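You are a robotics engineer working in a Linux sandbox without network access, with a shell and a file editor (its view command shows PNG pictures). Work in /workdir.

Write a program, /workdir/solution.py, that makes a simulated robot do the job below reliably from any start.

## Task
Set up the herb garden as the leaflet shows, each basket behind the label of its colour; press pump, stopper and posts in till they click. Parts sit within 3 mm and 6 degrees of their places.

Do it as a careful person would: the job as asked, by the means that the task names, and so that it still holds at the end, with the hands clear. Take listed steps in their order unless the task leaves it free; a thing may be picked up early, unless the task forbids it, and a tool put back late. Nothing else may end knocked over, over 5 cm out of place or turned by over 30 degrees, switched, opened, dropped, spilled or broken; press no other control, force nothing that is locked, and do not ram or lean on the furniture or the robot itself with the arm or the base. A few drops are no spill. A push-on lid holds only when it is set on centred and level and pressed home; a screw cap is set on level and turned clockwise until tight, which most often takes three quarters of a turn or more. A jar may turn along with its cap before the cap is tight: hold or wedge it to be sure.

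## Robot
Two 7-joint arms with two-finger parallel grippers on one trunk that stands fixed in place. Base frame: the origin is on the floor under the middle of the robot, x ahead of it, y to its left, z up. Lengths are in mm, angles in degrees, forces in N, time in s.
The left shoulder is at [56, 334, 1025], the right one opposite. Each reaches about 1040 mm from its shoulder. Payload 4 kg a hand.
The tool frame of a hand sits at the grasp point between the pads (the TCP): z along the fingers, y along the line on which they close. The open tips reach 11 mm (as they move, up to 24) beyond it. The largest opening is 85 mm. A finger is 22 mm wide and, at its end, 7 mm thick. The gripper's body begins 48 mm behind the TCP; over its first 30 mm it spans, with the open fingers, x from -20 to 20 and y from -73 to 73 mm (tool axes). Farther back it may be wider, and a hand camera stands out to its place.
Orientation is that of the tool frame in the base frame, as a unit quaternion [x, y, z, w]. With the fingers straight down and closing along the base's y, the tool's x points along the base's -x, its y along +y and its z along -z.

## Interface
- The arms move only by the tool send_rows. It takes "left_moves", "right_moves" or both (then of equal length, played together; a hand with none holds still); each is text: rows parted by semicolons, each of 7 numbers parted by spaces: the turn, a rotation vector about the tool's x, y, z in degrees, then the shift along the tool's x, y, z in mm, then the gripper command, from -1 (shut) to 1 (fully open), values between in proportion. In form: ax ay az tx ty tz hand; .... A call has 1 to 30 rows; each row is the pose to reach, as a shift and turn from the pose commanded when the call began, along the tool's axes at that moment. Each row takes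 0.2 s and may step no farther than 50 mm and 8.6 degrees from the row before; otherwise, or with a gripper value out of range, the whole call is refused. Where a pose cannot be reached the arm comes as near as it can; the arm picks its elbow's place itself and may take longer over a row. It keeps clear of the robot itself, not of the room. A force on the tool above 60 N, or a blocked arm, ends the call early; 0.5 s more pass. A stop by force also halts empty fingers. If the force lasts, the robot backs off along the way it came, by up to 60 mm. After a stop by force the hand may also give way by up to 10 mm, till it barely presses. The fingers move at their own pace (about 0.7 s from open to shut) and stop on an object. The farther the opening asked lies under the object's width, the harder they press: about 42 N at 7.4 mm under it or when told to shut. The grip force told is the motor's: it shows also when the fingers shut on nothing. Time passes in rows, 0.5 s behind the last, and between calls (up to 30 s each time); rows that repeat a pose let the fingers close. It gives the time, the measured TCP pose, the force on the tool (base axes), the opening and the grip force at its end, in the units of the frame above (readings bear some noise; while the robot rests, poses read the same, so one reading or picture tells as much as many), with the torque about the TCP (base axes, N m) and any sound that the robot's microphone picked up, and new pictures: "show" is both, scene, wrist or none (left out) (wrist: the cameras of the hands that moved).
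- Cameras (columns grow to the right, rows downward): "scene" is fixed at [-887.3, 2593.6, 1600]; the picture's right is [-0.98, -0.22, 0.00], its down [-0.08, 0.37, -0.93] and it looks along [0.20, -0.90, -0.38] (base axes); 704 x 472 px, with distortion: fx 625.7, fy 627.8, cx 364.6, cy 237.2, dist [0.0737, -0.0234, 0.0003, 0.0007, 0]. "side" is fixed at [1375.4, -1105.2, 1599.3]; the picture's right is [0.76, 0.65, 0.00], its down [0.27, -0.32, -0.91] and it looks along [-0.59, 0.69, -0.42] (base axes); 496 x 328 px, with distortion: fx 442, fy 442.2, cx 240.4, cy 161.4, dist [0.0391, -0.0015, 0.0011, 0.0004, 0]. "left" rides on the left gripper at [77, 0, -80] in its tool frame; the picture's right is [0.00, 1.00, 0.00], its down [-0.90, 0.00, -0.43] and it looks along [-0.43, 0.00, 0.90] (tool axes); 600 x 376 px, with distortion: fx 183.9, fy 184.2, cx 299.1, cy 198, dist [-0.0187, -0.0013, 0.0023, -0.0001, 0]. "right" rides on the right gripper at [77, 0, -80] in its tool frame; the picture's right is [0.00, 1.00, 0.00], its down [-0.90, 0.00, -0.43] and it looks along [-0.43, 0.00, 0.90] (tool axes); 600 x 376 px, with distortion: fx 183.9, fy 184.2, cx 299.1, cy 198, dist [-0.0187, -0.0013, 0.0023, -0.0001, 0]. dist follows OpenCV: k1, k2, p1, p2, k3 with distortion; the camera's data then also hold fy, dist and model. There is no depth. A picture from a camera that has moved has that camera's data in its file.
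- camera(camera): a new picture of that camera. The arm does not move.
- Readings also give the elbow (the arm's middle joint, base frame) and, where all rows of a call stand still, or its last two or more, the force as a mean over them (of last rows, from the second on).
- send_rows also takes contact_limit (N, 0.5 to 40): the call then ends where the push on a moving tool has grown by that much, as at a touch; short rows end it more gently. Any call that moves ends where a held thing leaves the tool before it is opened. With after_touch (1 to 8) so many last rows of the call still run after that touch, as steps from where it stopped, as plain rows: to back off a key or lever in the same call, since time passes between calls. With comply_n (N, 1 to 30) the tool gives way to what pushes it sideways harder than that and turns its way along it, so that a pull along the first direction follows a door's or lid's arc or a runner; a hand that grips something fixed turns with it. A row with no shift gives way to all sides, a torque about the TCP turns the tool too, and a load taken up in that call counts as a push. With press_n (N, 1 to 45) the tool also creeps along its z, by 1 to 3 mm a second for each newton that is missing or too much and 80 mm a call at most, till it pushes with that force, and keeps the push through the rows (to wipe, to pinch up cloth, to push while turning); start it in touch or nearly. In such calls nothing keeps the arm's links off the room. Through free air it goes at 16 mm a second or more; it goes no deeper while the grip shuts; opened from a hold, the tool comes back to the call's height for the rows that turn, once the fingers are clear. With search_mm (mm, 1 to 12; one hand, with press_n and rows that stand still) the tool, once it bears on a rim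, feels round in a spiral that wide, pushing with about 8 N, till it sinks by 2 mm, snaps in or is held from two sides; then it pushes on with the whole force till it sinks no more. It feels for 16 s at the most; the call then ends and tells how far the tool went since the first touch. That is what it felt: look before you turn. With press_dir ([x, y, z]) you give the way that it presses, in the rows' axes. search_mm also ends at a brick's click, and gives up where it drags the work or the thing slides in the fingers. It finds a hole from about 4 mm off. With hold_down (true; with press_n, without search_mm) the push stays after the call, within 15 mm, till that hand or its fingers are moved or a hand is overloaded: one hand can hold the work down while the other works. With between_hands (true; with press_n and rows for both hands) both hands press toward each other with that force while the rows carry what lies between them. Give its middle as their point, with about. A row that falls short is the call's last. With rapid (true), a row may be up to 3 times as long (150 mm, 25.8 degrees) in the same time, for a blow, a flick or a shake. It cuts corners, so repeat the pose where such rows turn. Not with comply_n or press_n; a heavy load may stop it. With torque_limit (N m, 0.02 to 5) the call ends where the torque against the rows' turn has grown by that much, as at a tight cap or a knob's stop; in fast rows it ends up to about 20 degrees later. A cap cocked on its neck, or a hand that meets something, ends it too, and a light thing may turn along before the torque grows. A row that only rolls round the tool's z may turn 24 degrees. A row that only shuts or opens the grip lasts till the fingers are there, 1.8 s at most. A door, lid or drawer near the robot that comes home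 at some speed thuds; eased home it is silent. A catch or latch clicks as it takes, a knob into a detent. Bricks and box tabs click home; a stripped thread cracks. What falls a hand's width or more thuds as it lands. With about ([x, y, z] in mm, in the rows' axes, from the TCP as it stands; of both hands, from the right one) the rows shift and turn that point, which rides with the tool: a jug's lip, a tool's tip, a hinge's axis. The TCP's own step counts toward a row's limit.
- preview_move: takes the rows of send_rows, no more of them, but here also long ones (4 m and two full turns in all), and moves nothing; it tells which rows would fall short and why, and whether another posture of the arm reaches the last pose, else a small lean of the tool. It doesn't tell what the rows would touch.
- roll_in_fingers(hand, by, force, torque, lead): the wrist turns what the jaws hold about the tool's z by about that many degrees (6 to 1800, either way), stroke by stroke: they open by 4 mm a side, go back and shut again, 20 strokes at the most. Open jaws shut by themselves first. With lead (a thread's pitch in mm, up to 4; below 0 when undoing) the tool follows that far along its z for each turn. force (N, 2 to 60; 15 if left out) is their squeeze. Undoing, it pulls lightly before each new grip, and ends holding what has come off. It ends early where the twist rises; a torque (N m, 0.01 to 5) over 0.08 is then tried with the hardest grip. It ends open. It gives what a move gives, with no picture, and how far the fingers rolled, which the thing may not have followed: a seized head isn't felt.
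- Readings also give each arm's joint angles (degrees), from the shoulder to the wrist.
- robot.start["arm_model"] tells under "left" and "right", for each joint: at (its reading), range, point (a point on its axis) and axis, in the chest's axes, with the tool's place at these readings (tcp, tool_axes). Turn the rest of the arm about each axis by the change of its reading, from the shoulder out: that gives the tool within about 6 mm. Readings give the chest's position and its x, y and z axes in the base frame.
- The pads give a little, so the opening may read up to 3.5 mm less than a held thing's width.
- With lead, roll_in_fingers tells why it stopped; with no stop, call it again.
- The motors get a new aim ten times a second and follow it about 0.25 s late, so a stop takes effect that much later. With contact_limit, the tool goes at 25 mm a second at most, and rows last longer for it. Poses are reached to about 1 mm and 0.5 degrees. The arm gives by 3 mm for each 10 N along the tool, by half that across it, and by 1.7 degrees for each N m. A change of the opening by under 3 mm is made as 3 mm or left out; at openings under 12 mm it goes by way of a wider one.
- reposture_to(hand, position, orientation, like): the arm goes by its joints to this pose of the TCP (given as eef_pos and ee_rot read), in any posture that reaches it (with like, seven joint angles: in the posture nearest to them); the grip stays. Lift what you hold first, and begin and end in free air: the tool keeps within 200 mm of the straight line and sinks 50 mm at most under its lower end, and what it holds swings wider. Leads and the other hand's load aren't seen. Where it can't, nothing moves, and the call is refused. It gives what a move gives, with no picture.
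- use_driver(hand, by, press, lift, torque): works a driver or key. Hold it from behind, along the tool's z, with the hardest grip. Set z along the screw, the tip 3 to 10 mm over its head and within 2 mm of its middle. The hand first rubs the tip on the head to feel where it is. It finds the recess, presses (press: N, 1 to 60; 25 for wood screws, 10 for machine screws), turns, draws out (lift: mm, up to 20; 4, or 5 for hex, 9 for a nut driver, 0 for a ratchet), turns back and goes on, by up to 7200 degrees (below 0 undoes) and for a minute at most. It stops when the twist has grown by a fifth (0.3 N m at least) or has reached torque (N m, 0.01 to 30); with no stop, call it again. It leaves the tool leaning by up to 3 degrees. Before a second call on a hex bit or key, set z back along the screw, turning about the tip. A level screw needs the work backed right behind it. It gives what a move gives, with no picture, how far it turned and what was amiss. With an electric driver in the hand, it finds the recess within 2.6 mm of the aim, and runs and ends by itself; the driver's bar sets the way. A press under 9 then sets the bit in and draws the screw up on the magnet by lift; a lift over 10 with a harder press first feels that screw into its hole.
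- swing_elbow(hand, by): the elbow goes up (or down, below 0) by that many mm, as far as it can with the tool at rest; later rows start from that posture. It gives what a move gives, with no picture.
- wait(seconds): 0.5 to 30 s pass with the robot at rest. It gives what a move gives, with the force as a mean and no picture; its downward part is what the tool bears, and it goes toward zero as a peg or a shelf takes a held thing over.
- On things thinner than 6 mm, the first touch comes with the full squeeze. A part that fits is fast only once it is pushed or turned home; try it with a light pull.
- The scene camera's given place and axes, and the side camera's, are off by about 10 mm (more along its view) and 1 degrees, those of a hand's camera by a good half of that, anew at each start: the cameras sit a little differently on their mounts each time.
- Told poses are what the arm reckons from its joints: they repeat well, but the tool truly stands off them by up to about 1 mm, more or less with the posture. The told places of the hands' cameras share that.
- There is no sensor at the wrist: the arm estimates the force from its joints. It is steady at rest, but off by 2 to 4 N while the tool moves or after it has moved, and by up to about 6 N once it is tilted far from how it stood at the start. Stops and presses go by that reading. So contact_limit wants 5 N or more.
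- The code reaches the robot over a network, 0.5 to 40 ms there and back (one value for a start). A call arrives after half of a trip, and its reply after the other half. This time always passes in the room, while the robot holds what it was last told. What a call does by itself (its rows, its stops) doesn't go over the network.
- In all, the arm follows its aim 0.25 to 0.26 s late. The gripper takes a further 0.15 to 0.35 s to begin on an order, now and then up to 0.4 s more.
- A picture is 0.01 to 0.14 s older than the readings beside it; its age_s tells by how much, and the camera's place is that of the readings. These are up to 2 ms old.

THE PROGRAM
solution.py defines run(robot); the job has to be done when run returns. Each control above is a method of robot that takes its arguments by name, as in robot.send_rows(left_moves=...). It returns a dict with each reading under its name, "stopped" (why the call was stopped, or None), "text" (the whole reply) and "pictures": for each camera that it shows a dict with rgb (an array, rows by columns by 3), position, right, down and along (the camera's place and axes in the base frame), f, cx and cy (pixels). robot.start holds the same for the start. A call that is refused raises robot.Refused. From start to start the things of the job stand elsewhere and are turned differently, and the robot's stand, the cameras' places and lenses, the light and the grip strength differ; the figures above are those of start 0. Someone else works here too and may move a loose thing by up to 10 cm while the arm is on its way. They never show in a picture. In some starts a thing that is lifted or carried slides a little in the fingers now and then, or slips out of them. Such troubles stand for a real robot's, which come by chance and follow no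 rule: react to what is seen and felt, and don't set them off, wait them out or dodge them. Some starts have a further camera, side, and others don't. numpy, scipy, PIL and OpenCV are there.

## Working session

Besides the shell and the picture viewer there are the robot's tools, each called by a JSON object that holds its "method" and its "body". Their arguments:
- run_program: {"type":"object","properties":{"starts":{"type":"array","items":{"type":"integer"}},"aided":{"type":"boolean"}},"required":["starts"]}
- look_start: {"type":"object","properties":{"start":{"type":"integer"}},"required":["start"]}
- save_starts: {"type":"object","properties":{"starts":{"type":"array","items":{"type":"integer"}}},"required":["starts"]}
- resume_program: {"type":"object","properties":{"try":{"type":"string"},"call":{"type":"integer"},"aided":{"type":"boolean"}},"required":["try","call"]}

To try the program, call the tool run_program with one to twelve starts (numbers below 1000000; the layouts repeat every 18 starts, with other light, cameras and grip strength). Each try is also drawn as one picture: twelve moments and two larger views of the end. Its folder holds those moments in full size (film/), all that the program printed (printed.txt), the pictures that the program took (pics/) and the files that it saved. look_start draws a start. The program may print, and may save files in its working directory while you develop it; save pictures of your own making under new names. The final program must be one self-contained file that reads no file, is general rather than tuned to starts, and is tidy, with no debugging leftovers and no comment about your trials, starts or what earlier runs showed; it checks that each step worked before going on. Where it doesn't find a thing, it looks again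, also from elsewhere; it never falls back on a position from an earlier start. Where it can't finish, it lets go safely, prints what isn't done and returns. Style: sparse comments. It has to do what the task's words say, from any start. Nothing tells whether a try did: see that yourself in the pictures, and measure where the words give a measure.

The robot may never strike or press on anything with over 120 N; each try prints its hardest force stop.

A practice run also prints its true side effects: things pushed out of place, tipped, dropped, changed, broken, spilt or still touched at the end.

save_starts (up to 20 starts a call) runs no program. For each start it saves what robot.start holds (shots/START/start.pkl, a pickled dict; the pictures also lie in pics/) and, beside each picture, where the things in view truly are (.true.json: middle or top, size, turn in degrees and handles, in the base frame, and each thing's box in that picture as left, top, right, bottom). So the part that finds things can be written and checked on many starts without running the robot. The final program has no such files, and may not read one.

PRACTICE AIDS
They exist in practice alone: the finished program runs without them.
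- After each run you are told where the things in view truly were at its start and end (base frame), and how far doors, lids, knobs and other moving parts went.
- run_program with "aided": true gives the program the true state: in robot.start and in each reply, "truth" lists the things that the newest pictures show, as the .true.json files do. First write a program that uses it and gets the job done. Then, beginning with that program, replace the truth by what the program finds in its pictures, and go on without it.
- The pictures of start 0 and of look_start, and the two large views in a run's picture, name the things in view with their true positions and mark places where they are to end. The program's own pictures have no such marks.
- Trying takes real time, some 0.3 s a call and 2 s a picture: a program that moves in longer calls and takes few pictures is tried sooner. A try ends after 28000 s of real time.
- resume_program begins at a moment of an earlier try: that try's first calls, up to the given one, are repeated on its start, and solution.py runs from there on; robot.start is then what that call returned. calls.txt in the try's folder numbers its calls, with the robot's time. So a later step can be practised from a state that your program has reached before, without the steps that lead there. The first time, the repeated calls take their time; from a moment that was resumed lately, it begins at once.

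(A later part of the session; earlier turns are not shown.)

```bash
cd /workdir/dev; cat src/80_job.py
```

```text
# ---------------------------------------------------------------- the job

# The left camera's places for looking over the table, with the tool's yaw and tilt; mirrored for the right one.
SURVEY = [((520, 450, 1060), 0, 32), ((520, 270, 1060), 0, 32), ((520, 90, 1060), 0, 32), ((540, -60, 1060), 0, 32),
          ((700, 30, 1060), 30, 30), ((640, 200, 1060), -20, 5), ((720, 330, 1060), -50, 25), ((600, 420, 1040), -70, 45)]
# Further places, on the other hand's side, for when that hand's camera is washed out.
FAR_SURVEY = [((560, -170, 1060), -45, 35), ((480, -290, 1060), -55, 45), ((640, -190, 1020), -45, 50)]
BOARD_FROM_TANK = pose(-84 * X)
# How far under its width a part is gripped. A plug is gripped by feel.
SQUEEZE = {"pump": 10, "deck": 10, "stopper": 10, "basket": 4.5, "dome": 3.5, "post": 10, "bar": 10}
# Heights over its seat from which a part is looked at, and at which it begins to enter.
HOVER = {"pump": 72, "deck": 28, "stopper": 25, "basket": 50, "plug": 50, "dome": 28, "post": 32, "bar": 32}
ENTRY = {"pump": 5, "deck": 7, "stopper": 6, "basket": 36, "plug": 36, "dome": 10, "post": 18, "bar": 17}
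# Shifts by which a part that stands on a rim is tried again, in three rounds with a new look before each.
NUDGES = [[(0, 0), (-1.2, 0), (1.2, 0), (0, 1.2), (0, -1.2)], [(0, 0), (-1.2, 1.2), (1.2, -1.2), (1.2, 1.2), (-1.2, -1.2)],
          [(0, 0), (-2.3, 0), (2.3, 0), (0, 2.3), (0, -2.3)]]
# How far the arm's spring is bent, step by step, to press a part in; and the harder presses that may follow.
PRESS = (8, 12, *range(15, 34, 2))
HARD_PRESSES = [(*range(8, 33, 4), last) for last in (42, 54)]
# These parts would slide in the grip, so the finger tips press them: at this opening, on a ledge of this height.
LEDGES = {"pump": (13, 26), "stopper": (19, 9)}
ATTEMPTS = 14

Step = collections.namedtuple("Step", "kind colour base seat")


class Job:
    def __init__(self, robot):
        self.robot = robot
        self.arms = {hand: Arm(robot, hand) for hand in HANDS}
        self.tank, self.board, self.deck = Part("tank"), Part("board"), Part("deck")
        self.baskets = [Part("basket", colour) for colour in BASKET_COLOURS]
        self.parts = [self.tank, self.board, self.deck, Part("bar"), *self.baskets, Part("pump"), Part("stopper")]
        self.parts += [Part(kind) for kind in 3 * ["plug"] + 3 * ["dome"] + 2 * ["post"]]
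        self.held = self.grasp = None
        self.surveys, self.shunned, self.cleared, self.labels = 0, [], [], BASKET_COLOURS

    def others(self, *but):
        return [part for part in self.parts if part.T is not None and part is not self.held and part not in but]

    def steps(self):
        """The steps that are still to be done, in their order."""
        tank, deck = self.tank, self.deck
        steps = [Step("pump", None, tank, pose((*CRADLE, 6))), Step("deck", None, tank, pose(58 * Z)),
                 Step("stopper", None, deck, pose((*FILLER_SEAT, 5)))]
        steps += [Step("basket", colour, deck, pose((*at, -25))) for colour, at in zip(self.labels, BASKET_SEATS)]
        steps += [Step(kind, None, basket, pose(z * Z)) for kind, z in (("plug", 4), ("dome", 39)) for basket in self.baskets]
        steps += [Step("post", None, tank, pose((*at, 47))) for at in POST_SEATS] + [Step("bar", None, tank, pose(168 * Z))]
        return [step for step in steps if not any(
            part.placed and part.kind == step.kind and part.base is step.base and norm(part.on_base[:3, 3] - step.seat[:3, 3]) < 8
            for part in self.parts)]

    def read_labels(self, views):
        """Notes the colours of the deck's labels, from left to right."""
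        votes = np.zeros((3, 3))
        for view, (i, (_, y)) in itertools.product(views, enumerate(BASKET_SEATS)):
            P = to_world(self.deck.T, vec(*itertools.product((-47, -44, -41), y + np.arange(-18, 19, 3), [11])))
            pixels = view.project(P[view.sees(P, self.others(self.deck))])
            votes[i] += [sample(view.likeness(colour), pixels).sum() for colour in BASKET_COLOURS]
        order = max(itertools.permutations(range(3)), key=lambda order: votes[range(3), order].sum())
        self.labels = [BASKET_COLOURS[k] for k in order]

    # ---- moving

    def points(self, arm):
        """The hand and what it holds, as points in the tool's frame."""
        points = [hand_points(round(opening)) for opening in (arm.opening, max(arm.aim, arm.opening))]
        if self.held:
            points[1] = np.pad(to_local(self.grasp, self.held.shape.skin), ((0, 0), (0, 1)))
        return np.vstack(points)

    def stops(self, arm, start, end):
        stops = way(arm.name, start, end, self.points(arm), self.others())
        if stops is None:
            raise OutOfReach("there is no clear way")
        return stops[1:]

    def travel(self, arm, end, then=()):
        """Goes to end in a posture that also reaches the poses that are to follow."""
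        for elbow in (35, 0, -40, 70, None):
            stops = self.stops(arm, arm.command, end)
            if arm.able([*stops, *then]):
                return arm.follow(stops, 30 if self.held else 42)
            if elbow is not None:
                aloft = vec(540, np.clip(arm.pose[1, 3], *sorted(arm.side * vec(150, 400))), 1080)
                arm.follow(self.stops(arm, arm.command, pose(aloft, arm.command[:3, :3])))
                arm.unwind(pose(aloft, end[:3, :3]), elbow)
        raise OutOfReach(f"the {arm.name} arm cannot get there")

    def park(self, *arms):
        for arm in arms:
            if norm(arm.pose[:3, 3] - arm.rest[:3, 3]) > 20:
                self.travel(arm, arm.rest)

    def use(self, hand):
        self.park(*(arm for arm in self.arms.values() if arm.name != hand))
        return self.arms[hand]

    # ---- looking

    def look(self, arm, tools):
        views, arm.aim = [], FULL_OPENING
        for T in tools:
            with contextlib.suppress(OutOfReach):
                self.travel(arm, T)
                views.append(arm.view())
        if not views:
            raise OutOfReach("the camera cannot get there")
        return views

    def seeing(self, hand):
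        """That arm or, if its camera is of no use, the other."""
        return self.use(min(HANDS, key=lambda name: (self.arms[name].blind, name != hand)))

    def look_at(self, hand, part):
        arm = self.seeing(hand)
        tools = vantages(arm.name, part, self.others(part), 2)
        return self.look(arm, sorted(tools, key=lambda T: norm(T[:3, 3] - arm.pose[:3, 3])))

    def settle(self, part, T):
        """Notes a part's pose, and that of all that sits on it."""
        part.T = T
        if part is self.tank and self.board.T is None:
            self.board.T = shifted(T, (TABLE_Z - T[2, 3]) * Z) @ BOARD_FROM_TANK
        for child in self.parts:
            if child.placed and child.base is part:
                self.settle(child, T @ child.on_base)
        self.tank.riders = [child for child in self.parts if child.placed and child.base is self.tank]

    def seat(self, part, base, T):
        part.placed, part.base, part.on_base = True, base, inverse(base.T) @ T
        self.settle(part, T)

    def sockets(self, part):
        """The poses in which a holder or a free seat would keep the part."""
        poses = [step.base.T @ step.seat for step in self.steps() if step.kind == part.kind and step.base.T is not None]
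        return poses + [self.board.T @ pose((*at, 12)) for at in HOLDERS if part.kind == "post" and self.board.T is not None]

    def sweep(self, arm, places):
        """Pictures from these places, which lie somewhat elsewhere each time."""
        shift = vec(30, 35, 0) * (0, 1, -1)[self.surveys % 3] + 15 * Z * bool(self.surveys)
        turns = [(eye, orientation(yaw * arm.side, tilt)) for eye, yaw, tilt in places]
        return self.look(arm, [pose((eye + shift) * (1, arm.side, 1) - R @ CAMERA_MOUNT[:3, 3], R) for eye, R in turns])

    def survey(self):
        """Looks over the whole table and finds what is not where it was."""
        views = []
        if not self.surveys:
            for arm in self.arms.values():
                arm.face_away()
                arm.follow([arm.rest])
                arm.unwind(arm.rest, 35, 0, 70)
        for arm in self.arms.values():
            own = [] if arm.blind else self.sweep(self.use(arm.name), SURVEY)
            if own and not self.surveys:
                arm.calibrate(own)
            views += own * (not arm.blind)
        for arm in self.arms.values():
            if arm.blind:
                views += self.sweep(self.seeing(arm.name), FAR_SURVEY)
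        self.surveys += 1
        self.take_stock(views)

    def still_there(self, part, views):
        if part.T is None or part.placed and part.kind == "pump":
            return part.T is not None
        fit = refine(part, views, self.others(part), freedom((3, 3, 3), (3, 3, 3)))
        if fit.count > 150 and fit.score < (0.6 * FOUND if part.placed else 1.1 * FOUND):
            return False
        if not part.placed:
            self.settle(part, levelled(fit, views, self.others(part)).T)
            part.views = views
        return True

    def search(self, part, volume, known):
        places = min(2 + self.surveys, 6)
        fit = find(part, volume, known, places, self.sockets(part) + [part.T] * (part.T is not None))
        if not convincing(fit, known) and known:
            # It may lie on something of a like colour.
            fit = find(part, volume, known, 0, volume.guesses(part, [self.board], places))
        if not convincing(fit, known):
            part.T = part.T if part.placed or part is self.tank else None
        elif not part.placed or misplacement(part, fit.T) > 5:
            part.placed, part.views = False, volume.views
            self.settle(part, fit.T)

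    def take_stock(self, views):
        volume = functools.cache(lambda: Volume(views, *WORK_SPACE))
        if not self.still_there(self.tank, views):
            self.search(self.tank, volume(), [])
        if self.tank.T is None:
            raise Setback("the tank is not to be seen")
        lost = [part for part in self.parts if part not in (self.tank, self.board) and not self.still_there(part, views)]
        for i, part in enumerate(lost):
            self.search(part, volume(), self.others(*lost[i:]))

    def inspect(self, hand, part):
        """Fits a loose part to two close pictures."""
        views, others = self.look_at(hand, part), self.others(part)
        fit = refine(part, views, others, freedom((4, 4, 3), (6, 6, 6)), (5, 2.5, 1.3, 0.7))
        if part.kind in ("pump", "stopper", "plug", "dome"):
            older = sorted(part.views, key=lambda view: norm(view.eye - part.centre))[:4] * int(norm(fit.centre - part.centre) < 4)
            guesses = [fit.T] + [T for T in self.sockets(part) if norm(part.at(T).centre - fit.centre) < 30]
            best = find(part, Volume(views + older, fit.centre - 50, fit.centre + 50), others, 1, guesses)
            fit = refine(best, views, others, freedom((3, 3, 3), (0.5, 0.5, 3)), (1.3, 0.7))
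        if fit.score < FOUND:
            part.T = None
            raise Setback(f"the {part.name} is not where it was")
        part.T, part.views = levelled(fit, views, others).T, views

    def refit(self, base, views, hiding=()):
        """Fits the tank, and what lies between it and this base, to close pictures."""
        if base is not self.tank:
            self.refit(base.base, views, hiding)
        doubt = freedom((3, 3, 1.5), Z) if base is self.tank else freedom((1, 1, 0.5), 0.5 * Z)
        searches = [(1, 0.7), (2, 1, 0.7), (4, 2, 1, 0.7)][:3 if base is self.tank else 1]
        fits = [refine(base, views, [*self.others(base), *hiding], doubt, widths) for widths in searches]
        fit = max(fits, key=lambda fit: fit.score - 0.02 * max(norm(fit.centre - base.centre) - 3, 0))
        if fit.score > 0.25 and fit.count > 40:
            self.settle(base, fit.T)
        elif fit.count > 60 and base is self.tank:
            raise Setback("the tank is not where it was")

    def in_hand(self, view):
        """The held part as the picture shows it: where it was gripped or, if that fits far better, slid down."""
        part = self.held.at(view.tool @ inverse(self.grasp))
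        y = view.tool[:3, 1]
        across = unit(np.cross(y, part.centre - view.eye))
        axes = np.column_stack([across, y, np.cross(across, y)])
        firm = refine(part, [view], [], freedom((0.7, 0.3, 0.1), (0.3, 0.6, 0.3), axes), (1.3, 0.7))
        slid = max((refine(part.at(shifted(part.T, -drop * Z)), [view], [], freedom((1.5, 0.3, 1), (0.5, 3, 0.5), axes), (2, 1.3, 0.7))
                    for drop in (2, 5, 8)), key=lambda fit: fit.score)
        if slid.score > max(firm.score + 0.14, 0.52) and part.kind != "stopper":
            return slid
        return firm if firm.score > 0.25 else part

    # ---- handling

    def pick(self, arm, part, leg):
        grasp, others = inverse(part.T) @ leg.pick, self.others(part)
        openings = np.round(leg.width) + vec(LEAST_PLAY, 14, 20)
        rooms = [gaps(leg.pick[None], hand_points(opening), others, np.inf).min() for opening in openings]
        arm.aim = max(opening for opening, room in zip(openings, rooms) if room >= min(rooms[0] - 0.3, 3))
        target = self.stance(arm, part, leg.target, grasp, leg.width)
        above = shifted(leg.pick, 45 * Z)
        self.travel(arm, above, [leg.pick, above, shifted(target, 35 * Z), target])
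        fit = refine(part, [arm.view()], others, freedom((1, 1, 0.3), (0.3, 0.3, 1)))
        if fit.count > 15 and fit.score < 0.17:
            raise Setback(f"the {part.name} has gone")
        tool = (fit.T if fit.score > FOUND else part.T) @ grasp
        arm.reach(shifted(tool, 35 * Z))
        if arm.feel_down(tool) > 3:
            raise Setback(f"the fingers met something on their way to the {part.name}")
        least = part.shape.size.min() / 2 if leg.rough else leg.width
        if part.kind in SQUEEZE:
            arm.grip(least - SQUEEZE[part.kind])
        else:
            arm.pinch(leg.width)
        if arm.empty or not least - 4.5 < arm.opening < leg.width + 4.5:
            raise Setback(f"the fingers missed the {part.name}")
        self.held, self.grasp, part.views = part, grasp @ pose(to_local(tool, arm.pose[:3, 3]) * (1, 0, 1)), []

    def stance(self, arm, part, T, grasp, width):
        """The best tool pose for having the part at T in this grasp."""
        costs, tools = stances(part.kind, T, grasp[None], vec(width), self.others(part), [arm.name], slack=2.5)
        if np.isinf(costs[0, 0]):
            raise Setback(f"the {part.name} cannot be set down as it is held")
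        return tools[0, 0]

    def aim_over(self, arm, leg, step):
        """Brings the held part over its place and returns the tool pose that sets it there."""
        part, lift = self.held, (HOVER[self.held.kind] if leg.last else 25) * Z

        def tool():
            T = leg.target
            if leg.last:
                # The play in the seat makes up for some of what the base sits off its own place.
                T = shifted(step.base.T @ step.seat, DROP.get(part.kind, 0) * Z - 0.5 * step.base.stray * (part.kind not in CLICKING))
            return self.stance(arm, part, T, self.grasp, leg.width)

        T = tool()
        self.travel(arm, shifted(T, lift), [T])
        for _ in range(3):
            view = arm.view()
            seen = self.in_hand(view)
            if arm.empty and (part.kind != "plug" or seen.score < FOUND and not arm.blind):
                raise Slipped("it has left the fingers")
            self.grasp = inverse(seen.T) @ view.tool
            if leg.last and part.kind != "bar":
                self.refit(step.base, [view], [seen])
            before, T = T, self.nearest(tool(), T)
            if norm(T[:3, 3] - before[:3, 3]) < 3.5 and angle(T[:3, 2], before[:3, 2]) < 3:
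                break
            arm.reach(shifted(T, lift))
        return T

    def nearest(self, T, to):
        """Of the tool poses that put the held part where T does, the one most like another."""
        spins = np.arange(-180, 180, 1.0 if self.held.kind in ROUND else 360 / len(symmetries(self.held.kind)))
        tools = [T @ inverse(self.grasp) @ pose(R=turn(spin * Z)) @ self.grasp for spin in [0, *spins[len(spins) == 1:]]]
        return max(tools, key=lambda tool: np.trace(tool[:3, :3].T @ to[:3, :3]))

    def lower(self, arm, T, entry, nudges):
        """Lowers the held part to T; where it stands on a rim, tries a little to each side. True once it is in."""
        beyond = 1.5 if self.held.kind in ("plug", "dome") else 4
        short = 4 if self.held.kind == "bar" else 0.6 * entry
        for nudge in nudges:
            aim = shifted(T, (*nudge, 0))
            arm.reach(shifted(aim, (entry + 8) * Z))
            left = arm.feel_down(shifted(aim, -beyond * Z)) - beyond
            if left < short or arm.clicked:
                if self.held.kind not in CLICKING:
                    arm.send([shifted(aim, left * Z)])
                return True
            arm.ease()
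        return False

    def release(self, arm):
        with contextlib.suppress(Slipped):
            arm.ease()
        part, self.held = self.held, None
        part.T = arm.pose @ inverse(self.grasp)
        arm.grip(arm.opening + LEAST_PLAY + 1)
        arm.follow([shifted(arm.command, 45 * Z)], 15)

    def set_down(self, arm, leg):
        self.lower(arm, self.aim_over(arm, leg, None), 8, [(0, 0)])
        self.release(arm)

    def put(self, arm, leg, step):
        part, arm.clicked = self.held, False
        try:
            for nudges in NUDGES:
                T = self.aim_over(arm, leg, step)
                if self.lower(arm, T, ENTRY[part.kind], nudges):
                    for depths in [PRESS] * (part.kind in CLICKING) + HARD_PRESSES * (part.kind == "post"):
                        arm.press(depths)
                    return self.release(arm)
                arm.follow([shifted(T, (ENTRY[part.kind] + 10) * Z)], 10)
            raise Setback(f"the {part.name} does not go in")
        finally:
            if arm.clicked and part.kind in CLICKING:
                self.seat(part, step.base, step.base.T @ step.seat)

    def press_home(self, hand, part, step):
        """Presses a part that stands loose in its seat with the finger tips, till it clicks."""
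        width, height = LEDGES[part.kind]
        turns = [orientation(yaw, tilt) for yaw in range(-45, 46, 15) for tilt in (15, 22, 30, 40)]
        G = np.array([pose(height * Z - R @ (-9.5, 0, tip_reach(width)), R) for R in turns])
        costs, tools = stances(part.kind, part.T, G, np.full(len(G), width), self.others(part), slack=1)
        costs += [[4 * (name != hand)] for name in HANDS]
        if np.isinf(costs.min()):
            return
        best = np.unravel_index(costs.argmin(), costs.shape)
        arm, T = self.use(HANDS[best[0]]), tools[best]
        arm.aim, arm.clicked = width, False
        try:
            self.travel(arm, shifted(T, 45 * Z), [T])
            for depths in HARD_PRESSES:
                arm.reach(shifted(T, 25 * Z))
                if arm.feel_down(shifted(T, -4 * Z)) > 8 or arm.press(depths):
                    break
            arm.ease()
            arm.follow([shifted(T, 45 * Z)], 15)
        finally:
            if arm.clicked:
                self.seat(part, step.base, step.base.T @ step.seat)

    def confirm(self, hand, part, step):
        """Looks whether the part sits in its place, and notes where it is. One that has yet to click is pressed."""
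        part.T = step.base.T @ step.seat
        views = self.look_at(hand, part)
        self.refit(step.base, views)
        goal = step.base.T @ step.seat
        fit = refine(part.at(goal), views, self.others(part), freedom((2, 2, 1.5), (2.5, 2.5, 2.5)))
        off = fit.centre - part.at(goal).centre
        stray = step.base.stray + off * (1, 1, 0)
        there = fit.score > {"dome": 0.6, "plug": 0.21}.get(part.kind, 0.28) and misplacement(fit, goal) < 5
        if there and part.kind in LEDGES:
            part.T = fit.T
            self.press_home(hand, part, step)
        elif there and max(norm(off), norm(stray)) < 2.7 and part.kind not in CLICKING:
            part.stray = stray
            spin = rotvec_of(fit.T[:3, :3] @ goal[:3, :3].T)[2] * (part.kind not in ROUND)
            self.seat(part, step.base, moved(part.at(goal), vec(*off[:2], 0, 0, 0, spin)))
            if part is self.deck:
                self.read_labels(views)
        elif fit.score > FOUND:
            part.T = fit.T
        else:
            raise Setback(f"the {part.name} is not in its place")

    def plan(self, part, goal, direct=False, hand=None):
        handicaps = [8 * self.arms[name].blind + 4 * (hand not in (name, None)) for name in HANDS]
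        leg = route(part, goal, self.others(part), self.shunned, handicaps, direct)
        if not leg and goal is None and part.kind in STURDY:
            return route(part, None, self.others(part), self.shunned, handicaps, rough=True)
        return leg

    def take(self, part, goal, hand):
        """Looks closely at a part and picks it up; returns the arm and the leg that it is to make."""
        self.inspect(hand, part)
        leg = self.plan(part, goal, hand=hand) or part.kind in STURDY and self.plan(part, None, hand=hand)
        if not leg:
            raise Setback(f"the {part.name} cannot be taken")
        arm = self.use(leg.hand)
        self.shunned.append((leg.hand, leg.pick))
        self.pick(arm, part, leg)
        self.shunned.clear()
        return arm, leg

    def make_room(self, parts, goal):
        """Moves a sturdy part out of its tight spot, or else the loose thing nearest to the parts or their goal; each once."""
        P = np.vstack([to_world(T, parts[0].shape.skin) for T in (goal, *(part.T for part in parts))])
        loose = [other for other in self.others(self.tank, self.board, *self.cleared)
                 if not other.placed and (other not in parts or other.kind in STURDY)]
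        for other in sorted(loose, key=lambda other: other.distance(P).min()):
            leg = other.distance(P).min() < 70 and self.plan(other, None)
            if leg:
                self.cleared.append(other)
                return self.set_down(*self.take(other, None, leg.hand))
        self.cleared.clear()
        raise Setback(f"no {parts[0].name} can be reached")

    def advance(self, step):
        """Moves one part once for this step."""
        goal = step.base.T @ step.seat
        loose = [part for part in self.others() if (part.kind, part.colour) == step[:2] and not part.placed]
        if not loose:
            raise Setback(f"no {step.kind} is to be seen")
        # One that lies at the seat would be in the way of any other.
        loose = [part for part in loose if norm(part.centre - part.at(goal).centre) < part.shape.radius + 20] or loose
        for part in loose:
            if misplacement(part, goal) < 8 and part.kind != "post":
                self.confirm(HANDS[int(goal[1, 3] < 0)], part, step)
                if part.placed:
                    return
        for direct in (True, False):
            plans = [(leg, part) for part in loose if (leg := self.plan(part, goal, direct))]
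            if plans:
                break
        else:
            return self.make_room(loose, goal)
        leg, part = min(plans, key=lambda plan: plan[0].cost)
        if part.kind == "bar":
            # Once in the hand, the bar hides the posts and the tank.
            self.refit(self.tank, self.look_at(leg.hand, self.tank))
        arm, leg = self.take(part, goal, leg.hand)
        if not leg.last:
            return self.set_down(arm, leg)
        self.put(arm, leg, step)
        if not part.placed:
            self.confirm(arm.name, part, step)

    def set_aside(self, arm):
        """Sets the held part down on the board; failing that, on whatever is under it."""
        part, width = self.held, arm.opening
        part.T = arm.pose @ inverse(self.grasp)
        places = resting_places(part, self.others())
        costs = [stances(part.kind, T, self.grasp[None], vec(width), self.others(), [arm.name], slack=2.5)[0][0, 0] for T in places]
        with contextlib.suppress(Setback, self.robot.Refused):
            if np.isfinite(costs).any():
                return self.set_down(arm, Leg(0, arm.name, width, None, places[np.argmin(costs)], False, False))
        arm.feel_down(shifted(arm.command, -min(arm.command[2, 3] - BOARD_Z, 145) * Z))

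    def recover(self, slipped):
        """Lets go of what is held and lifts the hands clear."""
        for arm in self.arms.values():
            with contextlib.suppress(Setback, self.robot.Refused):
                arm.ease()
                if self.held and not (slipped or self.held.placed) and arm.aim < FULL_OPENING:
                    self.set_aside(arm)
            with contextlib.suppress(Setback, self.robot.Refused):
                if arm.aim < FULL_OPENING:
                    arm.grip(arm.opening + LEAST_PLAY)
                if arm.pose[2, 3] < 900:
                    arm.follow([shifted(arm.command, 60 * Z)], 15)
        if self.held and not self.held.placed:
            self.held.T = None
        self.held = None

    def work(self):
        """Does the steps in order, till a last look shows them all done or one has failed too often."""
        tries, known = collections.Counter(), False
        while max(tries.values(), default=0) < ATTEMPTS:
            steps = self.steps()
            tries[len(steps)] += 1
            try:
                if known and steps:
                    self.advance(steps[0])
                else:
                    self.survey()
                    known = self.surveys % 3 == 0 or all(part.T is not None for part in self.parts)
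                    if not self.steps():
                        break
            except (Setback, self.robot.Refused) as trouble:
                print(f"{steps[0].kind if steps else 'last look'}: {trouble}")
                self.recover(isinstance(trouble, Slipped))
                known = False


def run(robot):
    job = Job(robot)
    job.work()
    for arm in job.arms.values():
        with contextlib.suppress(Setback, robot.Refused):
            job.park(arm)
    left = [" ".join(filter(None, (step.colour, step.kind))) for step in job.steps()]
    print("Not done: " + ", ".join(left) if left else "The herb garden is set up.")
```

```bash
cd /workdir/dev; cat src/10_geometry.py src/20_parts.py src/30_hand.py
```

```text
"""Sets up the herb garden: pump, deck, stopper, baskets, plugs, domes, posts, light bar.

Units are mm, degrees and N. Poses are 4x4 matrices. A part's own frame has its origin
in the middle of its foot and, in the finished garden, the axes of the tank.
"""
import collections
import contextlib
import functools
import itertools
import re

import cv2
import numpy as np
from scipy import ndimage
from scipy.optimize import least_squares
from scipy.spatial.transform import Rotation

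X, Y, Z = np.eye(3)
HANDS = ("left", "right")


# ---------------------------------------------------------------- geometry

def vec(*values):
    return np.array(values, float)


def norm(v):
    return np.sqrt((v * v).sum(-1))


def unit(v):
    return v / np.maximum(norm(v), 1e-9)[..., None]


def turn(rotvec):
    return Rotation.from_rotvec(rotvec, degrees=True).as_matrix()


def rotvec_of(R):
    return Rotation.from_matrix(R).as_rotvec(degrees=True)


def angle(a, b):
    return np.degrees(np.arccos(np.clip((unit(a) * unit(b)).sum(-1), -1, 1)))


def swing(a, b):
    """The shortest rotation that takes direction a to direction b."""
    axis = np.cross(a, b)
    return turn((unit(axis) if norm(axis) > 1e-9 else Y) * angle(a, b))


def pose(p=(0, 0, 0), R=np.eye(3)):
    T = np.eye(4)
    T[:3, :3], T[:3, 3] = R, p
    return T


def inverse(T):
    return pose(-T[:3, 3] @ T[:3, :3], T[:3, :3].T)


def shifted(T, by):
    return pose(T[:3, 3] + by, T[:3, :3])


def to_world(T, P):
    return P @ T[:3, :3].T + T[:3, 3]


def to_local(T, P):
    return (P - T[:3, 3]) @ T[:3, :3]


def spread(a, b, step):
    n = max(int(round(abs(b - a) / step)), 1)
    return a + (b - a) * (np.arange(n) + 0.5) / n


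def slab(origin, way, low, high):
    way = np.where(np.abs(way) < 1e-9, 1e-9, way)
    a, b = (low - origin) / way, (high - origin) / way
    return np.minimum(a, b), np.maximum(a, b)


class Box:
    def __init__(self, half_x, half_y, z0, z1, at=(0, 0), colour=None):
        self.centre = vec(*at, (z0 + z1) / 2)
        self.half = vec(half_x, half_y, (z1 - z0) / 2)
        self.colour = colour

    def distance(self, P):
        q = np.abs(P - self.centre) - self.half
        return norm(np.maximum(q, 0)) + np.minimum(q.max(-1), 0)

    def span(self, eye, way, grow):
        """Where the rays eye + t * way enter and leave."""
        a, b = slab(eye - self.centre, way, -self.half - grow, self.half + grow)
        return a.max(-1), b.min(-1)

    def hull(self):
        return self.centre + self.half * vec(*itertools.product((-1, 1), repeat=3))

    def edges(self, eye, step):
        points, tangents = [], []
        for i, a, b in itertools.product(range(3), (-1, 1), (-1, 1)):
            if self.half[i] > 2.5:
                along = spread(1.5 - self.half[i], self.half[i] - 1.5, step)
                start = self.centre + np.roll([0, a, b], i) * self.half
                points.append(start + np.outer(along, np.eye(3)[i]))
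                tangents.append(np.tile(np.eye(3)[i], (len(along), 1)))
        return np.vstack(points), np.vstack(tangents)


class Cone:
    def __init__(self, r0, r1, z0, z1, at=(0, 0), colour=None):
        self.r0, self.r1, self.z0, self.z1 = r0, r1, z0, z1
        self.at = vec(*at, 0)
        self.slope = (r1 - r0) / (z1 - z0)
        self.colour = colour

    def radius(self, z):
        return self.r0 + self.slope * (z - self.z0)

    def distance(self, P):
        z = P[..., 2]
        r = np.hypot(P[..., 0] - self.at[0], P[..., 1] - self.at[1])
        a = r - self.radius(np.clip(z, self.z0, self.z1))
        b = np.maximum(self.z0 - z, z - self.z1)
        return np.hypot(np.maximum(a, 0), np.maximum(b, 0)) + np.minimum(np.maximum(a, b), 0)

    def span(self, eye, way, grow):
        o = eye - self.at
        t0, t1 = slab(o[..., 2], way[..., 2], self.z0 - grow, self.z1 + grow)
        r, dr = self.radius(o[..., 2]) + grow, self.slope * way[..., 2]
        a = way[..., 0] ** 2 + way[..., 1] ** 2 - dr ** 2
        a = np.where(np.abs(a) < 1e-9, 1e-9, a)
        b = way[..., 0] * o[..., 0] + way[..., 1] * o[..., 1] - r * dr
        root = b * b - a * (o[..., 0] ** 2 + o[..., 1] ** 2 - r * r)
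        width = np.sqrt(np.maximum(root, 0)) / np.abs(a)
        near, far = -b / a - width, -b / a + width
        enter = np.where(a > 0, near, np.where(dr > 0, far, -np.inf))
        leave = np.where(a > 0, far, np.where(dr > 0, np.inf, near))
        return np.maximum(t0, enter), np.minimum(t1, leave)

    def ring(self, z, turns):
        out = np.stack([np.cos(turns), np.sin(turns), 0 * turns], -1)
        return self.at + self.radius(z) * out + z * Z, np.cross(Z, out)

    def hull(self):
        turns = np.radians(np.arange(0, 360, 30))
        return np.vstack([self.ring(z, turns)[0] for z in (self.z0, self.z1)])

    def edges(self, eye, step):
        lines = [self.ring(z, spread(0, 2 * np.pi, min(step / self.radius(z), 0.5)))
                 for z in (self.z0, self.z1)]
        e = eye - self.at
        ratio = self.radius(e[2]) / max(np.hypot(e[0], e[1]), 1e-6)
        if abs(ratio) < 1:
            z = spread(self.z0, self.z1, step)
            for side in (-1, 1):
                t = np.arctan2(e[1], e[0]) + side * np.arccos(ratio)
                out = vec(np.cos(t), np.sin(t), 0)
                lines.append((self.at + np.outer(self.radius(z), out) + np.outer(z, Z),
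                              np.tile(unit(Z + self.slope * out), (len(z), 1))))
        return np.vstack([p for p, _ in lines]), np.vstack([t for _, t in lines])


class Shape:
    """Solids less holes. Marks only show in pictures; walls stand in for the solids in collisions."""

    def __init__(self, solids, holes=(), marks=(), walls=None, rounding=0):
        self.solids, self.holes, self.marks = list(solids), list(holes), list(marks)
        self.walls, self.rounding = walls or self.solids, rounding
        self.hull = np.vstack([s.hull() for s in self.solids])
        self.centre = (self.hull.min(0) + self.hull.max(0)) / 2
        self.size = np.ptp(self.hull, axis=0)
        self.radius = norm(self.hull - self.centre).max()

    def skin(self):
        """Points on the solids' edges and sides."""
        eyes = self.centre + 1000 * vec(X, Y)
        return np.vstack([self.hull] + [s.edges(eye, 7)[0] for s in self.solids for eye in eyes[:1 + isinstance(s, Cone)]])

    def distance(self, P):
        return np.min([s.distance(P) for s in self.walls], axis=0)

    def carved_distance(self, P):
        return np.max([np.min([s.distance(P) for s in self.solids], axis=0)] + [-h.distance(P) for h in self.holes], axis=0)

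    def hits(self, eye, way, grow=0.0):
        """For each ray eye + t * way, the t and the index of the first solid that it meets."""
        gaps = [h.span(eye, way, 0.05 + abs(grow)) for h in self.holes]
        first = []
        for solid in self.solids:
            t0, t1 = solid.span(eye, way, grow)
            for a, b in gaps + gaps[:1]:
                t0 = np.where((a <= t0) & (t0 < b), b, t0)
            first.append(np.where((t0 < t1) & (t1 > 0), t0, np.inf))
        return np.min(first, axis=0), np.argmin(first, axis=0)


# ---------------------------------------------------------------- the kit

TABLE_Z, BOARD_Z = 720.0, 732.0
POST_SEATS = [(0, 119), (0, -119)]
BASKET_SEATS = [(-14, 64), (-14, 0), (-14, -64)]
FILLER_SEAT = (29, -64)
CRADLE = (23, 0)
RINGS = [(15, -195), (15, -260), (15, -325)]
HOLDERS = [(15, -398), (90, -398)]
BASKET_COLOURS = ("green", "purple", "yellow")

RIBS = ([Box(1.5, 16, 6, 11, (CRADLE[0] + x, 0), "black") for x in (-15.3, 15.3)]
        + [Box(11, 1.5, 6, 11, (CRADLE[0], y), "black") for y in (-22.3, 22.3)])
SHAPES = {
    "tank": Shape(
        [Box(55, 136, 0, 65, colour="white")],
        [Box(47.6, 99.3, 6, 65)] + [Cone(5.6, 5.6, 46, 65, at) for at in POST_SEATS],
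        RIBS,
        [Box(3.7, 136, 0, 65, (x, 0)) for x in (-51.3, 51.3)]
        + [Box(55, 18.4, 0, 65, (0, y)) for y in (-117.7, 117.7)] + [Box(55, 136, 0, 6), Box(26, 30, 6, 11, CRADLE)]),
    "pump": Shape([Box(12.7, 20, 0, 26, colour="black"), Cone(3.8, 3.8, 26, 36, colour="blue")], rounding=3),
    "deck": Shape(
        [Box(53, 104, 7, 11, colour="grey"), Box(46.6, 98.3, 0, 7, colour="grey"),
         Box(5, 25, 11, 29, (30, 0), "grey")],
        [Box(43.6, 95.3, 0, 7), Cone(10.2, 10.2, 7, 11, FILLER_SEAT)]
        + [Cone(16.5, 16.5, 7, 11, at) for at in BASKET_SEATS],
        [Box(6, 21, 11, 11.1, (-44, y)) for _, y in BASKET_SEATS]),
    "stopper": Shape([Cone(9.5, 9.5, 0, 6, colour="blue"), Cone(14, 14, 6, 9, colour="blue"),
                      Cone(7, 7, 9, 22.5, colour="blue")]),
    "basket": Shape([Cone(12, 15.3, 0, 36), Cone(22.5, 22.5, 36, 39), Cone(18.4, 18.4, 39, 48.6)],
                    [Cone(10, 14.8, 4, 48.6)]),
    "plug": Shape([Cone(8.4, 12, 0, 46.6, colour="brown")], rounding=2.2),
    "dome": Shape([Cone(22.3, 22.3, 0, 21, colour="clear"), Cone(22.3, 19.5, 21, 26, colour="clear"),
                   Cone(19.5, 11, 26, 30, colour="clear")], [Cone(20, 20, 0, 20)]),
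    "post": Shape([Cone(4.7, 4.7, 0, 18, colour="black"), Cone(7.5, 7.5, 18, 121, colour="metal"),
                   Cone(4.2, 4.2, 121, 132, colour="gold"), Cone(4.2, 2, 132, 138, colour="gold")]),
    "bar": Shape([Box(22, 135, 0, 16, colour="white")], [Cone(5.3, 5.3, 0, 16, at) for at in POST_SEATS],
                 [Box(1, 90, 16, 16.1, (x, 0)) for x in (-8, 0, 8)]),
    "board": Shape([Box(140, 430, 0, 12)] + [Cone(13.5, 13.5, 12, 23, at) for at in RINGS]
                   + [Cone(13, 13, 12, 30, at) for at in HOLDERS],
                   [Cone(10, 10, 12, 23, at) for at in RINGS] + [Cone(6, 6, 12, 30, at) for at in HOLDERS]),
}
ROUND = ("stopper", "basket", "plug", "dome", "post")
CLICKING = ("pump", "stopper", "post")


class Part:
    def __init__(self, kind, colour=None, T=None, riders=()):
        self.kind, self.colour, self.T = kind, colour, T
        self.shape = SHAPES[kind]
        self.name = f"{colour} {kind}" if colour else kind
        self.placed, self.base, self.on_base, self.views, self.score = False, None, None, [], 0
        self.riders, self.stray = list(riders), np.zeros(3)

    def at(self, T):
        return Part(self.kind, self.colour, T, self.riders)

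    @property
    def centre(self):
        return to_world(self.T, self.shape.centre)

    @property
    def colours(self):
        return [solid.colour or self.colour for solid in self.shape.solids]

    @property
    def key_colour(self):
        return "gold" if self.kind == "post" else self.colours[0]

    def distance(self, P):
        return self.shape.distance(to_local(self.T, P))

    def hides(self, eye, P, grow=1.5):
        eye = to_local(self.T, eye)
        return self.shape.hits(eye, to_local(self.T, P) - eye, grow)[0] < 1


def symmetries(kind):
    """The turns about its z that leave a part looking the same."""
    step = 15 if kind in ROUND else 180 if kind in ("pump", "bar") else 360
    return np.array([pose(R=turn(yaw * Z)) for yaw in range(0, 360, step)])


def misplacement(part, T):
    """How far the part's ends lie from where they would be at pose T."""
    P = np.outer((0, 1), part.shape.size * Z) if part.kind in ROUND else part.shape.hull
    return min(norm(to_world(part.T, P) - to_world(T @ S, P)).max() for S in symmetries(part.kind)[:2])


# ---------------------------------------------------------------- the hand

FULL_OPENING = 85.0
PAD_POINTS = 96
CAMERA_MOUNT = pose((77, 0, -80), Rotation.from_euler("xyz", (-25.5, 0, 90), degrees=True).as_matrix())


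def tip_reach(opening):
    """How far the finger tips stand beyond the TCP."""
    return np.sqrt(57.5 ** 2 - (opening / 2 - 5.7) ** 2) - 33.5


def finger_links(opening):
    """The links of both fingers as (frame in the tool's, box)."""
    g, tip = opening / 2, tip_reach(opening)
    lean = np.radians(-7 + 46 * (1 - opening / FULL_OPENING))
    knuckle = (30.6 + 31.7 * np.cos(lean), -83.8 + 31.7 * np.sin(lean))
    heel = (g + 26.5, tip - 48.5)
    bars = [((g + 3.75, tip - 37), (g + 3.75, tip), 11, 3.75),
            ((g + 10, tip - 45), (g + 8.5, tip - 5), 6.6, 3),
            ((g + 7.5, tip - 44.3), heel, 8, 6.5),
            (heel, knuckle, 11.5, 6.5),
            ((g + 7.5, tip - 41), (13.2, -78), 17, 6),
            ((10, -48.5), (10, -90), 12, 11)]
    links = []
    for side in (1, -1):
        for a, b, half_x, half_y in bars:
            a, b = vec(0, side * a[0], a[1]), vec(0, side * b[0], b[1])
            along = unit(b - a)
            links.append((pose(a, np.column_stack([X, np.cross(along, X), along])),
                          Box(half_x, half_y, 0, norm(b - a))))
    return links


@functools.cache
def hand_points(opening):
    """Points of the hand in the tool's frame, each with the room that it needs; the pads' points first."""
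    rows = []
    for i, (frame, box) in sorted(enumerate(finger_links(opening)), key=lambda link: link[0] % 6):
        (half_x, half_y, half_z), pad = box.half, i % 6 == 0
        along = np.linspace(0, 2 * half_z, int(half_z / (3 if pad else 5)) + 2)
        P = vec(*itertools.product((-half_x, 0, half_x), (-half_y, half_y), along))
        rows += [(*p, 0.7 if i % 6 < 2 else 3.5) for p in to_world(frame, P)]
    rows += [(0, 0, z, 43 if z > -190 else 54) for z in range(-124, -330, -17)]
    rows += [(32 * np.cos(a), 32 * np.sin(a), -93, 11) for a in np.radians(range(0, 360, 30))]
    rows += [(-45, y, z, 15) for y in (-7, 7) for z in (-91, -102, -112)]
    rows += [(x, y, z, 20) for x in (76, 91) for y in (-4, 4) for z in (-89, -103)] + [(55, 0, -112, 18)]
    rows += [(60, y, -162, 28) for y in (-27, 0, 27)]
    return vec(*rows)


def orientation(yaw, tilt):
    """Fingers down, then tilted toward the heading yaw, with the camera on that side."""
    return turn(yaw * Z) @ turn(-tilt * Y) @ np.diag((1.0, -1, -1))
```

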